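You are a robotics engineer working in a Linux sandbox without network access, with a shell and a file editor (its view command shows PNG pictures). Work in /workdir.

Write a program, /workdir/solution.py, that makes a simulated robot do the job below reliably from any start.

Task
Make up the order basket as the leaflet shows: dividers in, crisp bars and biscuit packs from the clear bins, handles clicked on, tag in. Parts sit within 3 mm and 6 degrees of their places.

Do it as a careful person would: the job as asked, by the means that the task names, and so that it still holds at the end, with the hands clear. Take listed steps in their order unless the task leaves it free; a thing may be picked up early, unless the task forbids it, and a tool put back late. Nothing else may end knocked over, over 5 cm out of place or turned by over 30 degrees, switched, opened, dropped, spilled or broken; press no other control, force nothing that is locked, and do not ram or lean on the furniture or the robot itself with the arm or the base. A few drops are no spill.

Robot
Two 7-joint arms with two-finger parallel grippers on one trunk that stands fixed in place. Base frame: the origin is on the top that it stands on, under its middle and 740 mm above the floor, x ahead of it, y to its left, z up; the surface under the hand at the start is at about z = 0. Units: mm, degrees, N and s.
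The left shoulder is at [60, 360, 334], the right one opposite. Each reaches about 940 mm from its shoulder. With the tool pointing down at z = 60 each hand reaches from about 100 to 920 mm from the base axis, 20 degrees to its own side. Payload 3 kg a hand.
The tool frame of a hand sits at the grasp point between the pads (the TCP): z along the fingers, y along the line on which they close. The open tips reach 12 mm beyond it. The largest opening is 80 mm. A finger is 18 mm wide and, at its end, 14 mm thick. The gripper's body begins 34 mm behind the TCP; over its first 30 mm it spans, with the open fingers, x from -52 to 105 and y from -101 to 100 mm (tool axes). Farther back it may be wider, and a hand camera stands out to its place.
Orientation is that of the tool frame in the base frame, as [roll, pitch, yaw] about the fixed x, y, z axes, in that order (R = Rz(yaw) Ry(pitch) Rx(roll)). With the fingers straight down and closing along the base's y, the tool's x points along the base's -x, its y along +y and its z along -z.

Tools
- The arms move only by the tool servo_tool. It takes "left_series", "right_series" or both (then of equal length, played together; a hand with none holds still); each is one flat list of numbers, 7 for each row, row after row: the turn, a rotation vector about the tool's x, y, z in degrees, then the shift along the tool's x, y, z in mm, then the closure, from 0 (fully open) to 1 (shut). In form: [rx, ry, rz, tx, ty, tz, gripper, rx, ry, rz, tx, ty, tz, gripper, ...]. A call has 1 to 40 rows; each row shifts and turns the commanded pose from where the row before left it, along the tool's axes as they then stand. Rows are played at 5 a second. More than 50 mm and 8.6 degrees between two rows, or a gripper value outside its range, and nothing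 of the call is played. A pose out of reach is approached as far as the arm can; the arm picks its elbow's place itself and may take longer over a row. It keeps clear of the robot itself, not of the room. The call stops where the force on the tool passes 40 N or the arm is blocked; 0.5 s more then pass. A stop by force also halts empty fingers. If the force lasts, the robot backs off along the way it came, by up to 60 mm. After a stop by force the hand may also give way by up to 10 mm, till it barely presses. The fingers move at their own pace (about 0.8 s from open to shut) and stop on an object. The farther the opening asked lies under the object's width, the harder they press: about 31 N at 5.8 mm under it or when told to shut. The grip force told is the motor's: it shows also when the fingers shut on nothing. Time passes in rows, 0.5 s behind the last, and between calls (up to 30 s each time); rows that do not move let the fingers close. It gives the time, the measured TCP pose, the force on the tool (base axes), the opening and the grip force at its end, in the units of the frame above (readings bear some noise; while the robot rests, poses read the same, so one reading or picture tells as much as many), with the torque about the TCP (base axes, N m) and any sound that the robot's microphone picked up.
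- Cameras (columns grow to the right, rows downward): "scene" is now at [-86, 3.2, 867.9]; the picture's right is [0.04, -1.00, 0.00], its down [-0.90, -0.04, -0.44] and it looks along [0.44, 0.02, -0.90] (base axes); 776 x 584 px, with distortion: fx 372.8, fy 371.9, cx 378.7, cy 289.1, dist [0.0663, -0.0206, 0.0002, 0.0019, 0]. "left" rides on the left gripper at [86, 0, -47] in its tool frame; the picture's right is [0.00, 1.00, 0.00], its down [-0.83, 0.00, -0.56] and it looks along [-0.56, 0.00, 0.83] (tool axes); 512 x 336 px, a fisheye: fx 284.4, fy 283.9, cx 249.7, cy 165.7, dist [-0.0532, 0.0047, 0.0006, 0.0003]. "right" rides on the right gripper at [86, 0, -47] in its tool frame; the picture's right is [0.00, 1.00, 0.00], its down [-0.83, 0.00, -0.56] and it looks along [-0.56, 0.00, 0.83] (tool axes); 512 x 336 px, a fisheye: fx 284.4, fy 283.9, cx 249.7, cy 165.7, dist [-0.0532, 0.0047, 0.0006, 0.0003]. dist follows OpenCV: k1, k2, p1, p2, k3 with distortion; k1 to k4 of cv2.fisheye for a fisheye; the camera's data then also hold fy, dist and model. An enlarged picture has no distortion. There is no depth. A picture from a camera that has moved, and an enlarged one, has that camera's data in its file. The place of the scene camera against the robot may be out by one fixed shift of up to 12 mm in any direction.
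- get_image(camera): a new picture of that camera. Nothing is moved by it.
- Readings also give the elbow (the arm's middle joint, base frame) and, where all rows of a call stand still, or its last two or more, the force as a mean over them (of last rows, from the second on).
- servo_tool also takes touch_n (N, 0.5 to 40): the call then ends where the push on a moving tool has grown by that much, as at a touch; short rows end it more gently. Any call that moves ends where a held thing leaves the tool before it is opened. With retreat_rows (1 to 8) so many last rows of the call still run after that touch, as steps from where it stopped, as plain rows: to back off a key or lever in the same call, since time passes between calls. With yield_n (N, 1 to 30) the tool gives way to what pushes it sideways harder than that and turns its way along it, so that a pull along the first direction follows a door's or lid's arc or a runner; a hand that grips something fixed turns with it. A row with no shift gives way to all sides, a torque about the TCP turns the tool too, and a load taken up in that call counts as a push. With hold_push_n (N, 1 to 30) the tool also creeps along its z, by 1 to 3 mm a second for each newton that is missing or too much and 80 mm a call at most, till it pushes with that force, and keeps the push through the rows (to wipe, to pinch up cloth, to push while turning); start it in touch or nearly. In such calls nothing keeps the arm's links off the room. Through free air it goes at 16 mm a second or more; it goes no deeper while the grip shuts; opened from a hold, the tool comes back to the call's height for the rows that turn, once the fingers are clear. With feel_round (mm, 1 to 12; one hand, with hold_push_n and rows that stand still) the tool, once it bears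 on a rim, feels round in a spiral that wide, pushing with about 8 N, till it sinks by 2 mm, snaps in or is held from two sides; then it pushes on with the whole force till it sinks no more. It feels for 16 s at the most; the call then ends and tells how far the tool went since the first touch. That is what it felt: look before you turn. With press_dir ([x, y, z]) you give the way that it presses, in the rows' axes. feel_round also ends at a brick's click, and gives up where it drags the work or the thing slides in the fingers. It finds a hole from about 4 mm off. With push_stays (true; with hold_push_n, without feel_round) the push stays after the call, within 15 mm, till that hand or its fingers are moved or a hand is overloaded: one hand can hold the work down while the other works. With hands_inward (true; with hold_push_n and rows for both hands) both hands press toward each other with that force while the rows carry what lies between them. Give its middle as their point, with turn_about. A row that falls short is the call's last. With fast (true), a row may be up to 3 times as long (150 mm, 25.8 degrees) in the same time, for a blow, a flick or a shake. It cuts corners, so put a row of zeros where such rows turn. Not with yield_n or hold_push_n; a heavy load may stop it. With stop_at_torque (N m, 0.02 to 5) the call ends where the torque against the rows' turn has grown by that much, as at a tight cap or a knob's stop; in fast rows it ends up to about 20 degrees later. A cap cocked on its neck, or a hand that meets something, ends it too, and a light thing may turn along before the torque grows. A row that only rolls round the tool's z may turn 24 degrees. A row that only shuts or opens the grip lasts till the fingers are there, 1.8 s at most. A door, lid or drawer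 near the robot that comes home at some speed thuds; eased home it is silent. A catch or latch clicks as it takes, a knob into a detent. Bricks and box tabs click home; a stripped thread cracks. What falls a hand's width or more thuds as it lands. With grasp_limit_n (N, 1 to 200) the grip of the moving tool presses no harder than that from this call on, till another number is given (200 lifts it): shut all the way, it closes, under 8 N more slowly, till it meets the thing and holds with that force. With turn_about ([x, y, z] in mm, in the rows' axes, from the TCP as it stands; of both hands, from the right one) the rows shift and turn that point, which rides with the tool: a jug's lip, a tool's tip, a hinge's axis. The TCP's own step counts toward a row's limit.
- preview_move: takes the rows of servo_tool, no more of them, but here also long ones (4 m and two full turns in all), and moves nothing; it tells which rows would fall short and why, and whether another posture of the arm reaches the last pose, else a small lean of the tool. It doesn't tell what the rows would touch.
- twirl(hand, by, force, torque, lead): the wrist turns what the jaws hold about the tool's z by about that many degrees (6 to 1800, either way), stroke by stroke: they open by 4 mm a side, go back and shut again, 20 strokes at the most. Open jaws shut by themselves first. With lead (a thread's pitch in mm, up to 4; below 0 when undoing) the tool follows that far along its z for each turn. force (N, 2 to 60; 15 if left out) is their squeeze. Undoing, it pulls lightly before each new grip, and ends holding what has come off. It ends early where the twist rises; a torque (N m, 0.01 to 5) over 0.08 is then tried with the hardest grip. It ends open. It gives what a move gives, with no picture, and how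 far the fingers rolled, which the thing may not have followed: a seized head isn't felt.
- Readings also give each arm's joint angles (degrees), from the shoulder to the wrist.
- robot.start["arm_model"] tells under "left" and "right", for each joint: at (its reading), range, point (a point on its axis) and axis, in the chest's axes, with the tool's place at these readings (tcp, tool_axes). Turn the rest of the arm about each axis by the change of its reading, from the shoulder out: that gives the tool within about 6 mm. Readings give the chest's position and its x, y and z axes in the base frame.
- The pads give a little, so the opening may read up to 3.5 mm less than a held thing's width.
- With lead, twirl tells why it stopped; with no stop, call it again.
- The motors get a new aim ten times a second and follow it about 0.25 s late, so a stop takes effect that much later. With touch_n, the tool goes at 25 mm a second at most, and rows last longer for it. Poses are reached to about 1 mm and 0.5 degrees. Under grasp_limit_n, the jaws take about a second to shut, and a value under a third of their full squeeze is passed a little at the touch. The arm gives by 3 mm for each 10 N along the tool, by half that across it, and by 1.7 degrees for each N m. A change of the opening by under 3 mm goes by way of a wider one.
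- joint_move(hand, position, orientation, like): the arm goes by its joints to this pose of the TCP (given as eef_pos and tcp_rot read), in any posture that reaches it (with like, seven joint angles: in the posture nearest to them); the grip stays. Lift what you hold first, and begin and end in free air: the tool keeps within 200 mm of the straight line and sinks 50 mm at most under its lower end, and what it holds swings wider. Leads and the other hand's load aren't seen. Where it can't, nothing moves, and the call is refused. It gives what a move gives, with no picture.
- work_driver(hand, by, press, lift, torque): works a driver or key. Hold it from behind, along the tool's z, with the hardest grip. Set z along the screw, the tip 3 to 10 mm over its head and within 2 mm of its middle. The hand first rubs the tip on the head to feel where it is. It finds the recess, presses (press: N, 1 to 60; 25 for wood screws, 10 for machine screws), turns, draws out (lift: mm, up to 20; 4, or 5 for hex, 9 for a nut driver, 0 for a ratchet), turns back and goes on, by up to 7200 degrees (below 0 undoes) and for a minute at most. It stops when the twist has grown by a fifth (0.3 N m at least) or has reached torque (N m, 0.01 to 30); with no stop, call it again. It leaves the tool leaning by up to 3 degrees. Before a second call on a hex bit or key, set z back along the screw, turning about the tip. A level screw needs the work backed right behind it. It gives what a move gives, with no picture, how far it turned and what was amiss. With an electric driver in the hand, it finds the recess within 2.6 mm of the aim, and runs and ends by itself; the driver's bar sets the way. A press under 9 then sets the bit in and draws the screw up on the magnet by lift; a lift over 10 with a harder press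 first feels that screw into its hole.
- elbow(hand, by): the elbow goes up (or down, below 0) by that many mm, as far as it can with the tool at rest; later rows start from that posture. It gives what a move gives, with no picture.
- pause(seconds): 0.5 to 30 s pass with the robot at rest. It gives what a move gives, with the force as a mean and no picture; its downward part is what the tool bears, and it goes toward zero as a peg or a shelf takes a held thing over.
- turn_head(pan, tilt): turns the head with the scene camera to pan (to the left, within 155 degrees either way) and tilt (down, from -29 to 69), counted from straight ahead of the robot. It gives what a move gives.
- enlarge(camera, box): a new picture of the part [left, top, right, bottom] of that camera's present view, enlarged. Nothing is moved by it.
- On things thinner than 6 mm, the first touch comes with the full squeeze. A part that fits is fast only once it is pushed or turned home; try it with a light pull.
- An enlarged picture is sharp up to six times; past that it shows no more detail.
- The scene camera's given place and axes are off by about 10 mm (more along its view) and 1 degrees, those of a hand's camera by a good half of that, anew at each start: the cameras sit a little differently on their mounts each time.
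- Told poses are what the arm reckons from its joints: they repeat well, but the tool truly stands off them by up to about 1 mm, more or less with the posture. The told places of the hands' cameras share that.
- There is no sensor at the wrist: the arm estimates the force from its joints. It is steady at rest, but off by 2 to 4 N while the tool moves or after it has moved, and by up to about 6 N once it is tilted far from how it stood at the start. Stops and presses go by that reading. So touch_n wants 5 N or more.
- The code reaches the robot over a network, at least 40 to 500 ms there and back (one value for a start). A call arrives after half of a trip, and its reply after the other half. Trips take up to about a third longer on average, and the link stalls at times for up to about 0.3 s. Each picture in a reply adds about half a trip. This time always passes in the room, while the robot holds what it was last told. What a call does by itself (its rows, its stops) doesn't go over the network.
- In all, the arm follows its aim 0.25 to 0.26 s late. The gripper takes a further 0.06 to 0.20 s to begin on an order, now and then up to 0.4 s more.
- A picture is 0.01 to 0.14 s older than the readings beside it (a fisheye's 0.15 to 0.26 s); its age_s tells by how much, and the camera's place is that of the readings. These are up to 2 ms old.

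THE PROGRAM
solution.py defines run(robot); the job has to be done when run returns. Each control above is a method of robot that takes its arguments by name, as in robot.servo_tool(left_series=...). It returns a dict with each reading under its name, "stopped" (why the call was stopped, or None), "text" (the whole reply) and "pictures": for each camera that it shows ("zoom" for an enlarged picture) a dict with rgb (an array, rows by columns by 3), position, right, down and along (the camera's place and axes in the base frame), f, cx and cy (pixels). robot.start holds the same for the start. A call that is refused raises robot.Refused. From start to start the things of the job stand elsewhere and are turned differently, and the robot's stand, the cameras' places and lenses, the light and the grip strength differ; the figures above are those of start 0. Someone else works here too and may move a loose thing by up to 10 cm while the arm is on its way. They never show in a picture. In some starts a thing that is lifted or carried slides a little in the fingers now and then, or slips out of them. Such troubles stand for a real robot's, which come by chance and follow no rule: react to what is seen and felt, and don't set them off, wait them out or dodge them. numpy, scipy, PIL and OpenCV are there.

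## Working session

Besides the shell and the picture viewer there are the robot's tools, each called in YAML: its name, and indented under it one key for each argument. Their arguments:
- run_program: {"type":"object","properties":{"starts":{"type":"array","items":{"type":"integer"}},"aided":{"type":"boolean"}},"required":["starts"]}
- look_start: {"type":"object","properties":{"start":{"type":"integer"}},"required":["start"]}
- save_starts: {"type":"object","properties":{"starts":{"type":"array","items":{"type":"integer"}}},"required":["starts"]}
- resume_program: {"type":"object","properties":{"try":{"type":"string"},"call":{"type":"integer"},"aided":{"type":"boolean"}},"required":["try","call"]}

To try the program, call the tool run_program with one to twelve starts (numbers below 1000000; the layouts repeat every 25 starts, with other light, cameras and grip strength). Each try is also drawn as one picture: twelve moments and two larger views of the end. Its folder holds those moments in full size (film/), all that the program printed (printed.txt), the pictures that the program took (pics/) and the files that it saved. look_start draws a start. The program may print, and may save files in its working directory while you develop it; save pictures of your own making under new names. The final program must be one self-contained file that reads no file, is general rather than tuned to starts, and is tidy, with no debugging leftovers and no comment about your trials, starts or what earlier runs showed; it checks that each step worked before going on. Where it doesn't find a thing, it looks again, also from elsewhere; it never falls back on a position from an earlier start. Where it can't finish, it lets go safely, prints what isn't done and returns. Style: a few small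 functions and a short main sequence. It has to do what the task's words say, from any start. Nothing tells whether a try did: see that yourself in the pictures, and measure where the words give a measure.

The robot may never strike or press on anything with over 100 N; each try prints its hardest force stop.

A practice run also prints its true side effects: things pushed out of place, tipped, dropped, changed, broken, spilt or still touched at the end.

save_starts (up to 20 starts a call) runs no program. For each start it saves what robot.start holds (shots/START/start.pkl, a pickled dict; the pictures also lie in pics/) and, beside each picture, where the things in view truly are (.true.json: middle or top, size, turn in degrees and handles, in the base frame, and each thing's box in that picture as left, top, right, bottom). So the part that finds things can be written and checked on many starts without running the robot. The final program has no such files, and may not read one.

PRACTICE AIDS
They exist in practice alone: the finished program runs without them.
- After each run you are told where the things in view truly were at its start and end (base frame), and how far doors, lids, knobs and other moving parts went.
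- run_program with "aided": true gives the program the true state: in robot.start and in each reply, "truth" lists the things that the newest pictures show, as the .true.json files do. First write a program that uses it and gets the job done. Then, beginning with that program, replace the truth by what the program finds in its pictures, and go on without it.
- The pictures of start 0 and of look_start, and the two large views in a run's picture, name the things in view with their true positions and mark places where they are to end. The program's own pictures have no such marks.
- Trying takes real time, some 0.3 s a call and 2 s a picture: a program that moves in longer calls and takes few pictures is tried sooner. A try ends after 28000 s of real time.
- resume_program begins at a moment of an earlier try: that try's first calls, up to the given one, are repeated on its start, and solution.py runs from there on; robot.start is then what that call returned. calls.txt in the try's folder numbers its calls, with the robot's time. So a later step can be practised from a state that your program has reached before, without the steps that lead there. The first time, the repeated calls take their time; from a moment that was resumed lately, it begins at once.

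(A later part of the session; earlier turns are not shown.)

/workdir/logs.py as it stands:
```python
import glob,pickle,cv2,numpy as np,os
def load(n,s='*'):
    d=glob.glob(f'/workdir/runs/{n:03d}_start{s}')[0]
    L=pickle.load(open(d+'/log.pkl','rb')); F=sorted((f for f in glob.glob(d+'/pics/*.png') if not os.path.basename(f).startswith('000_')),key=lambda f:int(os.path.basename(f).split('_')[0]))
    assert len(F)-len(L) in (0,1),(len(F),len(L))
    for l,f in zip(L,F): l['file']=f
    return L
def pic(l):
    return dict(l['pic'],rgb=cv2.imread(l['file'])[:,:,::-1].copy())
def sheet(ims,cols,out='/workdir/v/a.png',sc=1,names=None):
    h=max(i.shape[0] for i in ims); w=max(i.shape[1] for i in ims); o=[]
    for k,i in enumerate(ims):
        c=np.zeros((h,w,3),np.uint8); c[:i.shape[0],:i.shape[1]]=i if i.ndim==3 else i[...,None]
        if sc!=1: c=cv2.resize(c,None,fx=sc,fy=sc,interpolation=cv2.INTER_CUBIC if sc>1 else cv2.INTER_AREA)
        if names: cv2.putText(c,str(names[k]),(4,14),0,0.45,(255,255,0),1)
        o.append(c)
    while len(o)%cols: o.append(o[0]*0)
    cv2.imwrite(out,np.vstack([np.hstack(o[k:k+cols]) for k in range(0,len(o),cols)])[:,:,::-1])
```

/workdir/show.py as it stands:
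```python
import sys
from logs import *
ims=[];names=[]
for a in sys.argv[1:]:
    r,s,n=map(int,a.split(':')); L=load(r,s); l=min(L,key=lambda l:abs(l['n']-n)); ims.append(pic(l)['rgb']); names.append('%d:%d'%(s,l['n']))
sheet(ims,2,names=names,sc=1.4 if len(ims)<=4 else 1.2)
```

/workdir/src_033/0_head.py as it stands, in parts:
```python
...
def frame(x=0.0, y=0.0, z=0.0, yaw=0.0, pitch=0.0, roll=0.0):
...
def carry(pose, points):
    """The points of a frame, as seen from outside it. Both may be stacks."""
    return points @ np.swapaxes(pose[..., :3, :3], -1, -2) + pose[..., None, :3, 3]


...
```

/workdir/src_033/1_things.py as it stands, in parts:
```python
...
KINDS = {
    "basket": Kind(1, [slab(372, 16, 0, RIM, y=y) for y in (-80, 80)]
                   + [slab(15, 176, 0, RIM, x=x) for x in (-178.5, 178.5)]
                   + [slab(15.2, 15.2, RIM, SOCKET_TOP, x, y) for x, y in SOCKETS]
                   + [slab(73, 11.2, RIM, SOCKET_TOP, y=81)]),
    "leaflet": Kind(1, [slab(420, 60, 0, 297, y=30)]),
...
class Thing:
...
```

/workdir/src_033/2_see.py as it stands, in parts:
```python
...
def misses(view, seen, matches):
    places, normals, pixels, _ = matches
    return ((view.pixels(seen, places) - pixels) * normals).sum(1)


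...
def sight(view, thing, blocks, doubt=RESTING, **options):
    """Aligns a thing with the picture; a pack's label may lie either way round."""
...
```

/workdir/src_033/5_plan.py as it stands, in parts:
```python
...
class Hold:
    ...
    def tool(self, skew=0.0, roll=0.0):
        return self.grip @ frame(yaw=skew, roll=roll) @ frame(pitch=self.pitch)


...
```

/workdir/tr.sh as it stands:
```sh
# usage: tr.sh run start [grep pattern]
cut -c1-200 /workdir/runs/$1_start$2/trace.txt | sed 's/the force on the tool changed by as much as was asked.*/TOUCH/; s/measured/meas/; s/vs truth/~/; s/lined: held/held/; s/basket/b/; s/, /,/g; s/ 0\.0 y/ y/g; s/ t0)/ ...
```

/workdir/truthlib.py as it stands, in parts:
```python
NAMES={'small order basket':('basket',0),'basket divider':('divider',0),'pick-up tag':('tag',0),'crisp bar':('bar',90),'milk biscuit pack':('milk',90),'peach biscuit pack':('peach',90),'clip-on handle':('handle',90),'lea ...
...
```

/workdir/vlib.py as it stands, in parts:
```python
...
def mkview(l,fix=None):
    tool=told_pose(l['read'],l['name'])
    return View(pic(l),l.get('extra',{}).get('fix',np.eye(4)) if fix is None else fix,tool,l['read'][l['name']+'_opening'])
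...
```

```bash
cd /workdir && rm -f v/a.png; OMP_NUM_THREADS=1 python3 show.py 33:721:77 33:721:79 33:721:84 33:721:99; python3 - <<'E'
from logs import *
L=load(33,721)
for l in L:
    if l['n'] in (67,77,79,84,105):
        print(l['n'],l['read']['right_opening'],[ (t['centre'],t['tilt'],t['yaw'],t['foot_top_z']) for t in l['truth'] if 'divider' in t['name']])
E
cat runs/033_start721/printed.txt | head -20
```

```text
67 13.4 [([328.0, -399.0, 42.0], 0, 178.0, [4.0, 80.0]), ([514.0, -623.0, 46.0], 0, -85.0, [8.0, 84.0]), ([503.0, -489.0, 10.0], 0, -85.0, [0.0, 20.0])]
77 2.9 [([328.0, -399.0, 42.0], 0, 178.0, [4.0, 80.0]), ([351.0, -556.0, 218.0], 4, 178.0, [175.0, 260.0]), ([503.0, -489.0, 10.0], 0, -85.0, [0.0, 20.0])]
79 2.9 [([328.0, -399.0, 42.0], 0, 178.0, [4.0, 80.0]), ([322.0, -555.0, 111.0], 4, 178.0, [68.0, 153.0]), ([503.0, -489.0, 10.0], 0, -85.0, [0.0, 20.0])]
84 0.0 [([328.0, -399.0, 42.0], 0, 178.0, [4.0, 80.0]), ([325.0, -556.0, 71.0], 29, 178.0, [4.0, 139.0]), ([503.0, -489.0, 10.0], 0, -85.0, [0.0, 20.0])]
105 37.7 [([328.0, -399.0, 42.0], 0, 178.0, [4.0, 80.0]), ([325.0, -556.0, 71.0], 29, 178.0, [4.0, 139.0]), ([503.0, -489.0, 10.0], 0, -85.0, [0.0, 20.0])]
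Step 2: the arm was stopped: stopped in row 7 (right hand): the held thing left the tool; the commanded pose is now the measured one
Step 4: the bar does not go in
Step 4: the bar does not go in
Step 4: the bar does not go in
Step 4: the bar does not go in
Step 4: the bar does not go in
Step 4: the bar does not go in
Step 4: the bar does not go in
Step 4: the bar does not go in
Step 4: the bar does not go in
Step 4: the bar does not go in
Step 4: the bar does not go in
Step 4: the bar does not go in
Not done: bar, bar, bar, milk, milk, peach, peach, handle, handle, tag
Step score BAD 391.8 mm 80 deg | d:0.2/0.2 b:2.1/114.3/39.3/76.8 m:372.7/344.1 p:286.3/300.2 h:336.9/391.8 t:113.4
```

View /workdir/v/a.png

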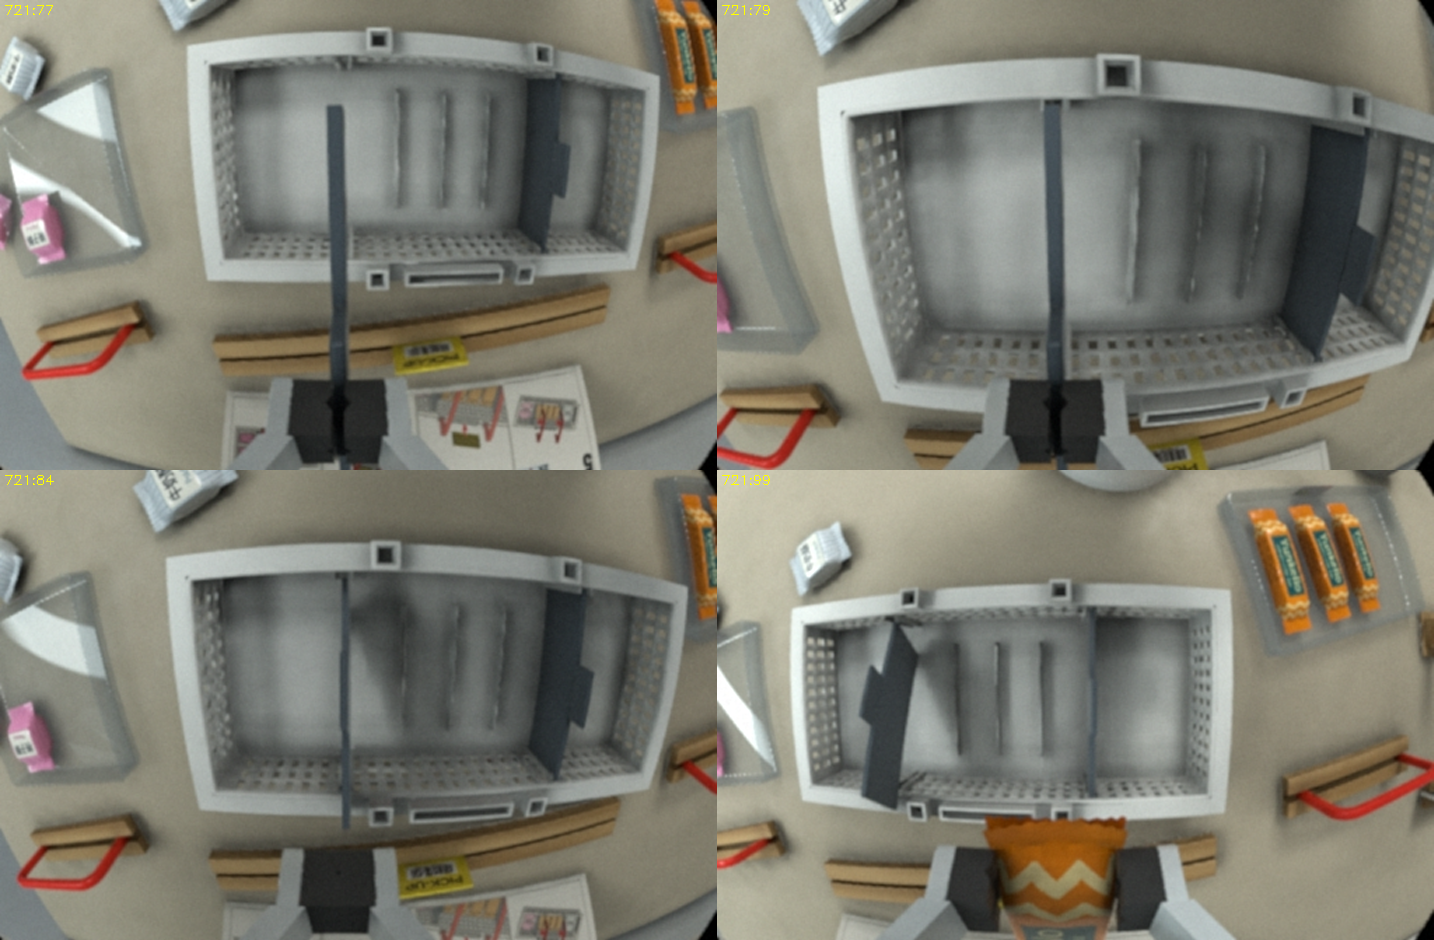

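```bash
cd /workdir && sh tr.sh 033 721 | tail -n +41 | cut -c1-200; python3 - <<'E'
from logs import *
L=load(33,721)
for l in L:
    if l['n']>100:
        print(l['n'],[ (t['centre'],t['tilt']) for t in l['truth'] if 'divider' in t['name']][1:2])
E
sed -n 80,125p runs/033_start721/trace.txt | head -0; grep -n "servo_tool t=" runs/033_start721/trace.txt | head -20 | cut -c1-200
```

```text
[168 t=456]   held 0.39/0.63/0.45 (0.0 0.1 3.2 y-0.0 t34) slid [1.5,0.1,3.3] pitch 0.4 b 0.96/0.76/0.68 (-1.4 0.0 y0.1) fall 10 tilt 30 cam 0/-1
Step 4: the bar does not go in
[177 t=477]   low hover 226.9 slant 40.5 [-23.0,-18.0,-35.0,156.0,-145.0,-26.0,-86.0]
[178 t=477]   held 0.38/0.62/0.44 (0.2 0.0 3.8 y-0.6 t33) slid [1.1,-0.2,3.6] pitch -0.3 b 0.88/0.84/0.76 (-1.5 0.5 y-0.1) fall 10 tilt 30 cam 180/-1
Step 4: the bar does not go in
[183 t=488] PUT BACK
   REFUSED joint_move {'hand': '','position': [451.5,-140.8,324.2],'orientation': [-173.1,-38.2,-3.1],'like': [34.7,-27.4,-8.2,158.2,-53.5,18.7,-106.3]} from [11.0,-25.0,-18.9,151.2,-
[206 t=571]   drawn l [-393.0,-163.0] yaw -35 lean 0 dz 2.0
[206 t=571] ROOM bar [175.4,-77.7] cost 14.7 to [169.4,-52.4]
[206 t=571] PICK bar [169.4,-52.4] right cost 13.3 [45.0,27.0] 15 30 (0,0,0)
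[212 t=597]   bin [188.1,-121.9] -76.0 [([188.0,-123.0],-76.0)]
[212 t=597]   seen (-1.5 -0.8 -2.0 y-0.4)
[218 t=609]   picked 29.8
[220 t=612]   held 0.24/0.75/0.66 (-1.1 -0.4 -1.6 y1.1 t30) slid [-1.2,0.1,-0.3] pitch -0.4 b 0.85/0.79/0.71 (-1.2 -1.4 y0.0) fall 6 tilt 30 cam 180/-1
Step 4: the bar does not go in
[227 t=627]   held 0.24/0.66/0.62 (-1.7 -0.4 -1.6 y0.9 t30) slid [-1.1,0.1,-0.1] pitch -0.8 b 0.84/0.80/0.73 (-1.3 -1.4 y0.0) fall 6 tilt 30 cam 180/-1
Step 4: the bar does not go in
[232 t=640] PUT BACK
[238 t=655] PICK bar [196.0,-150.7] right cost 15.1 [45.0,27.0] -30 30 (0,0,0)
[241 t=692]   bin [185.1,-123.5] -75.9 [([188.0,-123.0],-76.0)]
[241 t=692]   seen (-1.0 0.4 -2.0 y0.4)
[247 t=704]   picked 29.5
[249 t=707]   held 1.00/0.53/0.36 (-1.0 0.1 -2.2 y0.0 t30) slid [0.0,0.0,-0.2] pitch 0.0 b 1.00/0.78/0.69 (-0.7 -1.1 y0.1) fall 4 tilt 30 cam 0/-1
Step 4: the bar does not go in
[256 t=719]   held 1.00/0.53/0.36 (-0.6 0.5 -2.4 y0.1 t30) slid [0.0,0.0,-0.2] pitch 0.0 b 1.00/0.81/0.74 (-1.4 -0.4 y0.1) fall 4 tilt 30 cam 0/-1
Step 4: the bar does not go in
[261 t=729] PUT BACK
[267 t=744] PICK bar [193.9,-150.9] right cost 17.4 [-45.0,27.0] 45 30 (180,0,0)
[270 t=781]   bin [185.8,-122.8] -75.9 [([188.0,-123.0],-76.0)]
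[270 t=781]   seen (-0.9 0.9 -2.0 y-0.1)
[276 t=793]   picked 29.8
[278 t=797]   held 0.92/0.93/0.92 (-2.0 0.0 0.1 y-0.0 t30) slid [-0.3,0.0,1.2] pitch -0.0 b 0.82/0.75/0.74 (-1.6 0.2 y0.1) fall 6 tilt 30 cam 0/1
Step 4: the bar does not go in
[285 t=810]   held 0.92/0.92/0.91 (-1.1 -0.4 -0.9 y0.1 t30) slid [-0.3,0.0,1.3] pitch -0.1 b 0.83/0.78/0.73 (-1.0 0.7 y0.2) fall 6 tilt 30 cam 0/1
Step 4: the bar does not go in
[290 t=820] PUT BACK
[307 t=896]   drawn l [-322.0,-142.0] yaw 108 lean 0 dz 2.0
[307 t=896] ROOM bar [193.9,-150.4] cost 21.4 to [190.1,-137.0]
[307 t=896] PICK bar [190.1,-137.0] right cost 20.2 [45.0,27.0] -15 30 (0,0,0)
[315 t=932]   bin [185.4,-122.7] -75.9 [([188.0,-123.0],-76.0)]
[315 t=932]   seen (-1.3 1.0 -2.0 y-0.1)
[321 t=944]   picked 29.8
[324 t=951]   held 0.99/0.54/0.51 (-2.1 0.0 0.8 y0.2 t35) slid [0.0,0.0,-0.5] pitch -0.0 b 1.00/0.77/0.72 (-1.3 -0.2 y0.2) fall 6 tilt 30 cam 180/-1
Step 4: the bar does not go in
[333 t=970]   held 0.94/0.52/0.51 (-2.5 -0.2 2.2 y0.2 t36) slid [0.0,0.0,-0.5] pitch -0.0 b 1.00/0.81/0.63 (-0.1 0.2 y0.3) fall 6 tilt 30 cam 0/-1
Step 4: the bar does not go in
[338 t=980] PUT BACK
Not done: bar,bar,bar,milk,milk,peach,peach,handle,handle,tag
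Step score BAD 391.8 mm 80 deg | d:0.2/0.2 b:2.1/114.3/39.3/76.8 m:372.7/344.1 p:286.3/300.2 h:336.9/391.8 t:113.4
errors {'divider': [[0.2,0.1,0.0,0.1],[-0.2,-0.1,0.0,0.1]],'bar': [[-1.1,1.7,0.0,1.1],[-1.1,114.2,0.0,1.1],[-1.1,39.2,0.0,1.1],[-1.1,76.7,0.0,1.1]],'milk': [[323.6,-185.0,-4.
[351 t=1015] end; cpu 343.6
105 [([325.0, -556.0, 71.0], 29)]
109 [([325.0, -556.0, 71.0], 29)]
118 [([325.0, -556.0, 71.0], 29)]
127 [([325.0, -556.0, 71.0], 29)]
158 [([321.0, -556.0, 70.0], 28)]
168 [([321.0, -556.0, 70.0], 28)]
178 [([321.0, -556.0, 70.0], 28)]
212 [([321.0, -556.0, 70.0], 28)]
220 [([321.0, -556.0, 70.0], 28)]
227 [([321.0, -556.0, 71.0], 28)]
241 [([322.0, -556.0, 71.0], 28)]
249 [([322.0, -556.0, 71.0], 28)]
256 [([321.0, -556.0, 71.0], 28)]
270 [([321.0, -556.0, 71.0], 28)]
278 [([321.0, -556.0, 71.0], 28)]
285 [([322.0, -557.0, 71.0], 28)]
315 [([322.0, -557.0, 71.0], 28)]
324 [([322.0, -557.0, 71.0], 28)]
333 [([322.0, -557.0, 71.0], 28)]
9:   [58 servo_tool t=148] {'stopped': 'stopped in row 16 (right hand): TOUCH'}
17:   [81 servo_tool t=190] {'stopped': 'stopped in row 7 (right hand): TOUCH'}
19:   [82 servo_tool t=193] {'stopped': 'stopped in row 7 (right hand): the held thing left the tool'}
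33:   [120 servo_tool t=308] {'stopped': 'stopped in row 12 (right hand): TOUCH'}
36:   [129 servo_tool t=327] {'stopped': 'stopped in row 7 (right hand): TOUCH'}
39:   [137 servo_tool t=347] {'stopped': 'stopped in row 16 (right hand): TOUCH'}
40:   [148 servo_tool t=403] {'stopped': 'stopped in row 15 (left hand): TOUCH'}
48:   [170 servo_tool t=462] {'stopped': 'stopped in row 11 (right hand): TOUCH'}
52:   [180 servo_tool t=482] {'stopped': 'stopped in row 8 (right hand): TOUCH'}
56:   [191 servo_tool t=506] {'stopped': 'stopped in row 16 (right hand): TOUCH'}
57:   [203 servo_tool t=563] {'stopped': 'stopped in row 15 (left hand): TOUCH'}
65:   [222 servo_tool t=618] {'stopped': 'stopped in row 13 (right hand): TOUCH'}
68:   [229 servo_tool t=634] {'stopped': 'stopped in row 13 (right hand): TOUCH'}
71:   [235 servo_tool t=650] {'stopped': 'stopped in row 16 (right hand): TOUCH'}
77:   [251 servo_tool t=712] {'stopped': 'stopped in row 9 (right hand): TOUCH'}
80:   [258 servo_tool t=724] {'stopped': 'stopped in row 9 (right hand): TOUCH'}
83:   [264 servo_tool t=739] {'stopped': 'stopped in row 16 (right hand): TOUCH'}
89:   [280 servo_tool t=802] {'stopped': 'stopped in row 8 (right hand): TOUCH'}
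92:   [287 servo_tool t=815] {'stopped': 'stopped in row 8 (right hand): TOUCH'}
95:   [293 servo_tool t=832] {'stopped': 'stopped in row 16 (right hand): TOUCH'}
```

```bash
cd /workdir && python3 - <<'E'
import glob,re
n=0; starts=set()
for d in sorted(glob.glob('runs/0*_start*')):
    try: L=open(d+'/trace.txt').read().splitlines()
    except: continue
    r=int(d[5:8])
    if r<14: continue
    n+=1; kind=None; phase=''
    for l in L:
        m=re.search(r'PICK (\w+)',l)
        if m: kind=m.group(1); phase='pick'
        if '  picked' in l: phase='carry'
        if 'lined' in l:
            phase='lined'
            m=re.search(r'held \S+ \((\S+) (\S+) (\S+) y(\S+) t(\d+)\)',l)
            if m and kind in('divider','tag','handle') and (abs(float(m.group(3)))>2.5 or int(m.group(5))>2 or abs(float(m.group(1)))>3): print('   ',d[5:],kind,'slid',l[:110])
        if 'left the tool' in l and l.startswith('   ['): print(d[5:],kind,phase,l[:30])
print(n)
E
```

```text
017_start9 divider pick    [62 servo_tool t=144] {'sto
018_start9 None     [101 servo_tool t=184] {'st
    023_start108 handle slid [441 t=898]   lined: held 0.53/0.98/0.92 (4.4 0.3 7.0 y0.4 t6) slid [0.0, 0.0, -0.4] pitch -0.0 basket 0.90/0.
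    023_start108 handle slid [443 t=900]   lined: held 0.52/0.96/0.81 (3.9 -0.1 7.0 y0.5 t6) slid [0.0, 0.0, -0.4] pitch -0.0 basket 0.61/0
    023_start108 handle slid [447 t=905]   lined: held 0.53/0.98/0.92 (1.3 0.8 7.0 y0.6 t2) slid [0.0, 0.0, -0.4] pitch -0.0 basket 0.57/0.
    023_start108 tag slid [469 t=937]   lined: held 0.63/0.90/0.76 (-2.7 -0.5 4.0 y0.1 t1) slid [0.0, 0.0, 0.1] pitch -0.0 basket 0.51/0
    023_start108 tag slid [471 t=939]   lined: held 0.60/0.41/0.36 (-2.0 -0.1 3.0 y0.0 t1) slid [0.0, 0.0, 0.1] pitch -0.0 basket 0.16/0
    023_start108 tag slid [475 t=943]   lined: held 0.58/0.40/0.35 (-2.0 -0.1 4.0 y0.0 t1) slid [0.0, 0.0, 0.1] pitch -0.0 basket 0.17/0
    023_start108 tag slid [479 t=947]   lined: held 0.58/0.37/0.34 (-2.0 -0.1 4.0 y0.0 t1) slid [0.0, 0.0, 0.1] pitch -0.0 basket 0.17/0
    023_start108 tag slid [483 t=952]   lined: held 0.58/0.37/0.35 (-2.0 -0.1 4.0 y0.0 t1) slid [0.0, 0.0, 0.1] pitch -0.0 basket 0.17/0
023_start138 handle pick    [414 servo_tool t=797] {'st
    028_start305 handle slid [455 t=963]   lined: held 0.64/0.99/0.97 (-3.4 0.6 0.0 y0.2 t0) slid [0.0, -0.0, 0.2] pitch -0.0 basket 0.67/0
028_start310 tag pick    [467 servo_tool t=932] {'st
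    030_start404 handle slid [421 t=859]   lined: held 0.64/0.92/0.84 (3.6 0.2 -0.0 y0.0 t0) slid [0.0, -0.0, 0.1] pitch -0.0 basket 0.87/0
    031_start517 handle slid [481 t=1066]   lined: held 0.45/0.98/0.88 (3.1 0.4 -0.0 y0.1 t0) slid [0.0, 0.0, 0.7] pitch -0.0 basket 0.58/0
    031_start523 handle slid [517 t=1016]   lined: held 0.44/0.96/0.93 (-3.2 -0.5 -1.0 y-0.2 t1) slid [0.0, -0.0, -0.7] pitch 0.0 basket 0.
032_start601 divider pick    [98 servo_tool t=235] {'sto
    032_start606 handle slid [461 t=1027]   lined: held 0.64/0.98/0.96 (-3.5 0.0 1.0 y0.1 t3) slid [0.0, -0.0, 0.5] pitch -0.0 basket 0.92/
    032_start606 handle slid [487 t=1070]   lined: held 0.74/0.99/0.97 (4.3 -0.8 6.0 y0.3 t7) slid [0.0, -0.0, 0.6] pitch -0.0 basket 0.89/
    032_start606 handle slid [489 t=1072]   lined: held 0.74/0.98/0.96 (4.2 -1.0 5.0 y0.3 t7) slid [0.0, -0.0, 0.6] pitch -0.0 basket 0.62/
    032_start610 handle slid [449 t=934]   lined: held 0.66/0.99/0.97 (-1.8 -0.5 1.0 y0.2 t6) slid [0.0, 0.0, 0.3] pitch -0.0 basket 0.91/0
    032_start610 handle slid [451 t=935]   lined: held 0.67/0.99/0.97 (-2.1 -0.2 1.0 y0.2 t6) slid [0.0, 0.0, 0.3] pitch -0.0 basket 0.73/0
    032_start616 tag slid [558 t=1234]   lined: held 0.68/0.03/0.00 (-2.9 0.1 -0.0 y0.5 t7) slid [-0.0, -0.0, -0.5] pitch -0.0 basket 0.
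    032_start619 handle slid [382 t=785]   lined: held 0.49/0.98/0.91 (1.4 -0.2 5.0 y-0.3 t3) slid [-0.0, 0.0, -0.1] pitch -0.0 basket 0.93
    032_start619 handle slid [384 t=787]   lined: held 0.53/0.97/0.90 (0.9 0.0 5.0 y-0.3 t3) slid [-0.0, 0.0, -0.1] pitch -0.0 basket 0.73/
    032_start619 handle slid [387 t=790]   lined: held 0.52/0.97/0.92 (1.6 -1.0 5.0 y-0.3 t3) slid [-0.0, 0.0, -0.1] pitch -0.0 basket 0.72
    032_start619 handle slid [390 t=792]   lined: held 0.52/0.97/0.92 (2.7 -0.0 5.0 y-0.3 t4) slid [-0.0, 0.0, -0.1] pitch -0.0 basket 0.73
    032_start619 handle slid [393 t=795]   lined: held 0.52/0.96/0.87 (1.4 0.1 4.0 y-0.2 t3) slid [-0.0, 0.0, -0.1] pitch -0.0 basket 0.74/
    032_start619 handle slid [397 t=800]   lined: held 0.52/0.98/0.94 (1.7 -0.4 6.0 y-0.2 t3) slid [-0.0, 0.0, -0.1] pitch -0.0 basket 0.71
    032_start619 handle slid [417 t=830]   lined: held 0.64/0.98/0.95 (-3.5 0.2 0.0 y0.8 t3) slid [0.0, -0.0, 0.5] pitch -0.0 basket 0.90/0
    032_start619 handle slid [419 t=832]   lined: held 0.64/0.95/0.94 (-3.4 -0.2 0.0 y-0.2 t3) slid [0.0, -0.0, 0.5] pitch -0.0 basket 0.68
    032_start619 handle slid [423 t=836]   lined: held 0.65/0.93/0.90 (-2.8 0.5 1.0 y0.8 t4) slid [0.0, -0.0, 0.5] pitch -0.0 basket 0.68/0
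    032_start619 handle slid [426 t=839]   lined: held 0.64/0.94/0.91 (-3.1 -0.4 0.0 y0.8 t4) slid [0.0, -0.0, 0.5] pitch -0.0 basket 0.68/
    033_start700 handle slid [455 t=1084]   lined: held 0.67/0.99/0.97 (2.4 -0.5 -0.0 y-0.3 t3) slid [0.0, -0.0, 0.5] pitch -0.0 basket 0.8
    033_start700 handle slid [457 t=1086]   lined: held 0.66/0.98/0.96 (2.9 0.1 0.0 y-0.3 t3) slid [0.0, -0.0, 0.5] pitch -0.0 basket 0.61/
033_start700 tag pick    [476 servo_tool t=1119] {'s
    033_start721 divider slid [77 t=183]   lined: held 0.59/0.82/0.80 (0.9 0.7 20.0 y-0.1 t4) slid [0.0, 0.0, -0.9] pitch 0.0 basket 0.99/0.
    033_start721 divider slid [79 t=185]   lined: held 0.59/0.81/0.78 (0.9 0.6 20.0 y0.0 t4) slid [0.0, 0.0, -0.9] pitch 0.0 basket 0.75/0.8
033_start721 divider lined    [82 servo_tool t=193] {'sto
    033_start738 handle slid [474 t=1130]   lined: held 0.37/0.97/0.81 (-2.0 1.1 3.0 y0.2 t3) slid [0.0, 0.0, -7.7] pitch -0.0 basket 0.54/
95
```

```bash
cd /workdir && cat vlib.py && cat > t61.py <<'E'
from vlib import *
import sys
rows=[]
for d in sorted(glob.glob('runs/0*_start*')):
    r=int(d[5:8]); s=int(d.split('start')[1])
    if r<23: continue
    try: L=load(r,s)
    except Exception as e: continue
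    for l in L:
        ex=l['extra']
        if not l['tag'].startswith('line_up') or not ex.get('held') or not KINDS[ex['held'][0]].stands or not l['truth']: continue
        rows.append((r,s,l))
pickle.dump(rows,open('held_stands.pkl','wb')); print(len(rows))
E
OMP_NUM_THREADS=1 python3 t61.py
```

```text
import pickle,sys,time,os
from logs import *
for f in ('src/0_head.py','src/1_things.py','src/2_see.py','src/3_arm.py','src/4_move.py','src/5_plan.py','src/6_job.py','truthlib.py'): exec(compile(open('/workdir/'+f).read(),f,'exec'))
np.set_printoptions(precision=2,suppress=True,linewidth=170)
def fingers(tool,opening):
    return [block(tool@frame(0,s*(opening/2+8),0),(11,9,13),1) for s in(-1,1)]+[block(tool@frame(0,s*(opening/2+20),-22),(11,14,16),1) for s in(-1,1)]+[block(tool@frame(0,0,-60),(21,105,26),1)]
def mkview(l,fix=None):
    tool=told_pose(l['read'],l['name'])
    return View(pic(l),l.get('extra',{}).get('fix',np.eye(4)) if fix is None else fix,tool,l['read'][l['name']+'_opening'])
def draw(view,im,kind,pose,col=(0,255,0),sc=1,s=None):
    seen=inv(view.pose)@pose; P=contour(kind,inv(seen)[:3,3])[0]
    for p in view.pixels(seen,P): cv2.circle(im,tuple(np.round((p+.5)*sc*16-8).astype(int).tolist()),8,col,-1,cv2.LINE_AA,4)
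    if s:
        for p in s.matches[2]: cv2.circle(im,tuple(np.round((p+.5)*sc*16-8).astype(int).tolist()),8,(255,0,255),-1,cv2.LINE_AA,4)
def err(a,b,sym=180):
    e=inv(b)@a; return np.r_[e[:3,3],(heading(e)+sym/2)%sym-sym/2]
def truths(l): return [t for t in map(true_thing,l['truth']) if t]
def shotlog(s,c):
    import json
    st=pickle.load(open(f'/workdir/shots/{s}/start.pkl','rb'))
    return dict(name=c,tag='start',read=st,pic={k:v for k,v in st['pictures'][c].items() if k!='rgb'},file=f'/workdir/shots/{s}/pics/000_{c}.png',truth=json.load(open(f'/workdir/shots/{s}/pics/000_{c}.true.json'))['things'])
def holder(kind,pose): return [block(pose@frame(z=2),(100,22,10))] if kind in KINDS and KINDS[kind].stands and pose[2,3]<20 else []
def zof(kind): return 8 if kind in KINDS and KINDS[kind].stands else 2 if kind in('bar',)+PACKS else 0
617
```

```bash
cd /workdir && cat > t62.py <<'E'
from vlib import *
rows=pickle.load(open('held_stands.pkl','rb'))
out=[]
t0=time.time()
for r,s,l in rows:
    kind,ih=l['extra']['held']; v=mkview(l); P=v.tool@ih
    h=max(m[2]+k[2] for m,k in KINDS[kind].solids)/2
    A=l['extra']['aim']@ih
    c=carry(A,np.array([[0,0,h]]))[0]
    T=[t for t in l['truth'] if t['name'] in NAMES and NAMES[t['name']][0]==kind]
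    if not T: continue
    t=min(T,key=lambda t:norm(np.subtract(t['centre'],c)))
    tr=A[:3,:3].T@(np.array(t['centre'])-c)
    res=[]
    for dz in (0,-7,-14,-22):
        sn=sight(v,Thing(kind,P@frame(z=dz)),[],(4,0.6,5,1,4,0.6))
        d=inv(P)@sn.pose
        m=misses(v,inv(v.pose)@sn.pose,sn.matches); w=sn.matches[3]
        res.append((sn.support,sn.firmness,*(carry(d,np.array([[0,0,h]]))[0]-[0,0,h]),np.degrees(np.arcsin(-d[2,0])),np.sqrt((w*m*m).sum()/(w.sum()+1e-9)),sn.shown))
    pitch=np.degrees(np.arcsin(-inv(ih)[2,0]))
    out.append((r,s,l['n'],kind,tr,t['tilt'],np.array(res),ih))
pickle.dump(out,open('t62.pkl','wb')); print(time.time()-t0)
E
OMP_NUM_THREADS=1 python3 t62.py; cat > t63.py <<'E'
import pickle,numpy as np
np.set_printoptions(precision=1,suppress=True,linewidth=170)
out=pickle.load(open('t62.pkl','rb'))
for kind in('divider','handle','tag'):
    O=[o for o in out if o[3]==kind]
    still=[o for o in O if abs(o[4][2])<2.5 and o[5]<2]
    R=np.array([o[6][0] for o in still])
    print(kind,len(O),len(still),'support pct',np.percentile(R[:,0],[2,10,50])*100)
    for k,nm in((2,'x'),(4,'z'),(5,'pitch')): print('   ',nm,np.percentile(R[:,k],[0,2,10,50,90,98,100]))
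    for o in O:
        if abs(o[4][2])>=2.5 or o[5]>=3:
            print('  ',o[:3],o[4],o[5],' | '.join('%.2f %.2f x%.1f z%.1f p%.1f'%(r[0],r[6],r[2],r[4],r[5]) for r in o[6][[0,1,3]]))
E
python3 t63.py
```

```text
35.38290357589722
divider 248 246 support pct [58.5 73.7 88.7]
    x [-2.4 -1.5 -1.1 -0.   1.1  1.6  3.7]
    z [-7.3 -6.5 -5.2 -3.1  0.1  1.7  2. ]
    pitch [-5.1 -3.8 -2.3 -0.   2.1  3.7  4.9]
   (33, 721, 77) [ -0.9  -0.7 -20. ] 4 0.86 1.95 x-1.6 z-5.1 p-1.2 | 0.78 1.41 x-0.3 z-20.7 p1.3 | 0.78 1.38 x-0.5 z-22.0 p1.1
   (33, 721, 79) [ -0.9  -0.6 -20. ] 4 0.82 2.40 x0.1 z-3.7 p-1.8 | 0.77 1.29 x0.6 z-20.7 p-0.8 | 0.77 1.35 x1.3 z-20.3 p0.2
handle 243 222 support pct [81.9 85.5 95.4]
    x [-4.  -3.4 -2.4  0.2  2.3  3.2  3.7]
    z [-2.5 -1.7 -0.7  1.1  2.6  3.2  5. ]
    pitch [-3.3 -2.7 -1.7  0.1  1.7  2.5  3.1]
   (23, 108, 441) [-4.4 -0.3 -7. ] 6 0.90 0.84 x-3.9 z-3.3 p2.2 | 0.86 0.69 x-4.5 z-5.0 p3.8 | 0.84 0.72 x-5.0 z-7.3 p4.9
   (23, 108, 443) [-3.9  0.1 -7. ] 6 0.95 0.82 x-3.2 z-2.6 p0.5 | 0.93 0.89 x-3.8 z-3.7 p1.2 | 0.90 0.65 x-5.4 z-7.1 p4.9
   (23, 108, 447) [-1.3 -0.8 -7. ] 2 0.98 0.73 x-1.5 z-4.0 p0.2 | 0.98 0.73 x-1.6 z-4.7 p0.6 | 0.98 0.79 x-1.6 z-5.6 p0.6
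   (32, 606, 461) [ 3.5 -0.  -1. ] 3 0.98 0.66 x2.5 z0.9 p0.3 | 0.98 0.67 x2.5 z0.8 p0.3 | 0.96 0.70 x2.6 z-0.3 p-0.7
   (32, 606, 487) [-4.3  0.8 -6. ] 7 0.99 0.83 x-5.5 z-4.5 p5.5 | 0.95 0.67 x-6.1 z-5.6 p6.7 | 0.95 0.68 x-6.3 z-5.9 p6.9
   (32, 606, 489) [-4.2  1.  -5. ] 7 0.94 0.62 x-5.7 z-5.5 p6.9 | 0.95 0.61 x-5.7 z-5.6 p6.9 | 0.94 0.62 x-5.7 z-5.8 p7.1
   (32, 610, 449) [ 1.8  0.5 -1. ] 6 0.99 0.86 x2.8 z1.7 p-4.2 | 0.99 0.84 x2.8 z1.6 p-4.3 | 0.97 0.97 x3.0 z0.7 p-5.0
   (32, 610, 451) [ 2.1  0.2 -1. ] 6 0.98 0.71 x2.8 z1.7 p-4.6 | 0.98 0.70 x2.9 z1.4 p-4.7 | 0.96 0.74 x2.9 z1.0 p-5.0
   (32, 619, 382) [-1.4  0.2 -5. ] 3 0.98 0.86 x-1.7 z-1.7 p0.4 | 0.97 0.91 x-1.5 z-1.6 p0.2 | 0.95 0.49 x-2.4 z-3.9 p2.4
   (32, 619, 384) [-0.9 -0.  -5. ] 3 0.97 0.47 x-2.1 z-3.2 p1.9 | 0.97 0.47 x-2.2 z-3.5 p1.9 | 0.97 0.47 x-2.2 z-3.9 p2.1
   (32, 619, 387) [-1.6  1.  -5. ] 3 0.97 0.54 x-2.0 z-3.0 p1.7 | 0.96 0.47 x-2.0 z-3.3 p1.8 | 0.97 0.48 x-2.2 z-3.9 p2.2
   (32, 619, 390) [-2.7  0.  -5. ] 4 0.97 0.62 x-2.0 z-2.9 p1.6 | 0.96 0.58 x-2.0 z-3.2 p1.8 | 0.95 0.58 x-2.1 z-3.7 p2.0
   (32, 619, 393) [-1.4 -0.1 -4. ] 3 0.96 0.44 x-1.9 z-3.0 p1.7 | 0.96 0.56 x-1.9 z-3.2 p1.8 | 0.96 0.54 x-2.0 z-3.7 p1.9
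   (32, 619, 397) [-1.7  0.4 -6. ] 3 0.98 0.44 x-1.9 z-3.1 p1.8 | 0.98 0.43 x-1.9 z-3.3 p1.8 | 0.97 0.43 x-2.0 z-3.8 p2.0
   (32, 619, 417) [ 3.5 -0.2  0. ] 3 0.97 0.94 x4.7 z2.5 p-1.0 | 0.98 0.95 x4.7 z2.4 p-1.0 | 0.97 0.89 x4.8 z2.6 p-0.8
   (32, 619, 419) [3.4 0.2 0. ] 3 0.95 0.78 x4.2 z2.9 p-0.9 | 0.93 0.82 x4.3 z2.7 p-0.9 | 0.94 0.79 x4.2 z2.6 p-1.1
   (32, 619, 423) [ 2.8 -0.5 -1. ] 4 0.93 0.72 x4.4 z2.7 p-1.2 | 0.93 0.71 x4.4 z2.7 p-1.2 | 0.93 0.73 x4.4 z2.4 p-1.3
   (32, 619, 426) [3.1 0.4 0. ] 4 0.94 0.75 x4.3 z2.8 p-1.3 | 0.93 0.75 x4.3 z2.6 p-1.3 | 0.94 0.75 x4.3 z2.5 p-1.4
   (33, 700, 455) [-2.4  0.5  0. ] 3 0.99 0.64 x-3.7 z1.6 p2.1 | 0.99 0.61 x-3.7 z1.5 p2.2 | 0.99 0.61 x-3.7 z1.3 p2.3
   (33, 700, 457) [-2.9 -0.1  0. ] 3 0.98 0.79 x-3.5 z1.5 p2.4 | 0.99 0.79 x-3.5 z1.2 p2.6 | 0.92 0.66 x-3.8 z-0.3 p3.9
   (33, 738, 474) [ 2.  -1.1 -3. ] 3 0.97 0.72 x-0.1 z-0.4 p0.9 | 0.97 0.77 x0.6 z-2.2 p-0.2 | 0.97 0.93 x2.1 z-6.4 p-2.8
tag 126 120 support pct [12.5 18.5 56.8]
    x [-4.7 -4.4 -2.1 -0.2  2.2  2.8  3.9]
    z [-3.9 -3.7 -2.4 -0.3  0.8  2.   2.9]
    pitch [-3.6 -2.4 -1.5 -0.1  1.3  2.2  3.8]
   (23, 108, 469) [ 2.7  0.5 -4. ] 1 0.94 0.61 x-0.6 z-5.2 p-0.8 | 0.93 0.61 x-0.8 z-6.1 p0.9 | 0.76 0.66 x-0.6 z-13.6 p-0.4
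   (23, 108, 471) [ 2.   0.1 -3. ] 1 0.43 0.64 x-2.7 z-0.9 p-0.8 | 0.48 0.88 x-3.1 z-5.4 p-1.3 | 0.25 0.97 x-0.7 z-18.3 p-0.9
   (23, 108, 475) [ 2.   0.1 -4. ] 1 0.40 0.79 x-2.8 z-1.2 p-1.3 | 0.40 0.64 x-2.9 z-5.6 p-0.5 | 0.24 1.00 x-0.4 z-18.0 p-0.8
   (23, 108, 479) [ 2.   0.1 -4. ] 1 0.36 0.54 x-3.4 z-0.7 p-1.4 | 0.42 1.01 x-3.1 z-5.6 p-0.7 | 0.19 0.94 x-0.2 z-19.4 p-0.4
   (23, 108, 483) [ 2.   0.1 -4. ] 1 0.38 0.77 x-3.0 z-0.5 p-1.8 | 0.47 0.98 x-2.5 z-5.2 p-1.2 | 0.20 1.12 x-0.1 z-19.4 p-0.4
   (32, 616, 558) [ 2.9 -0.1  0. ] 7 0.03 0.04 x-0.1 z0.7 p-0.2 | 0.04 0.89 x-0.7 z-0.3 p-1.4 | 0.00 0.00 x0.0 z-22.0 p0.0
```

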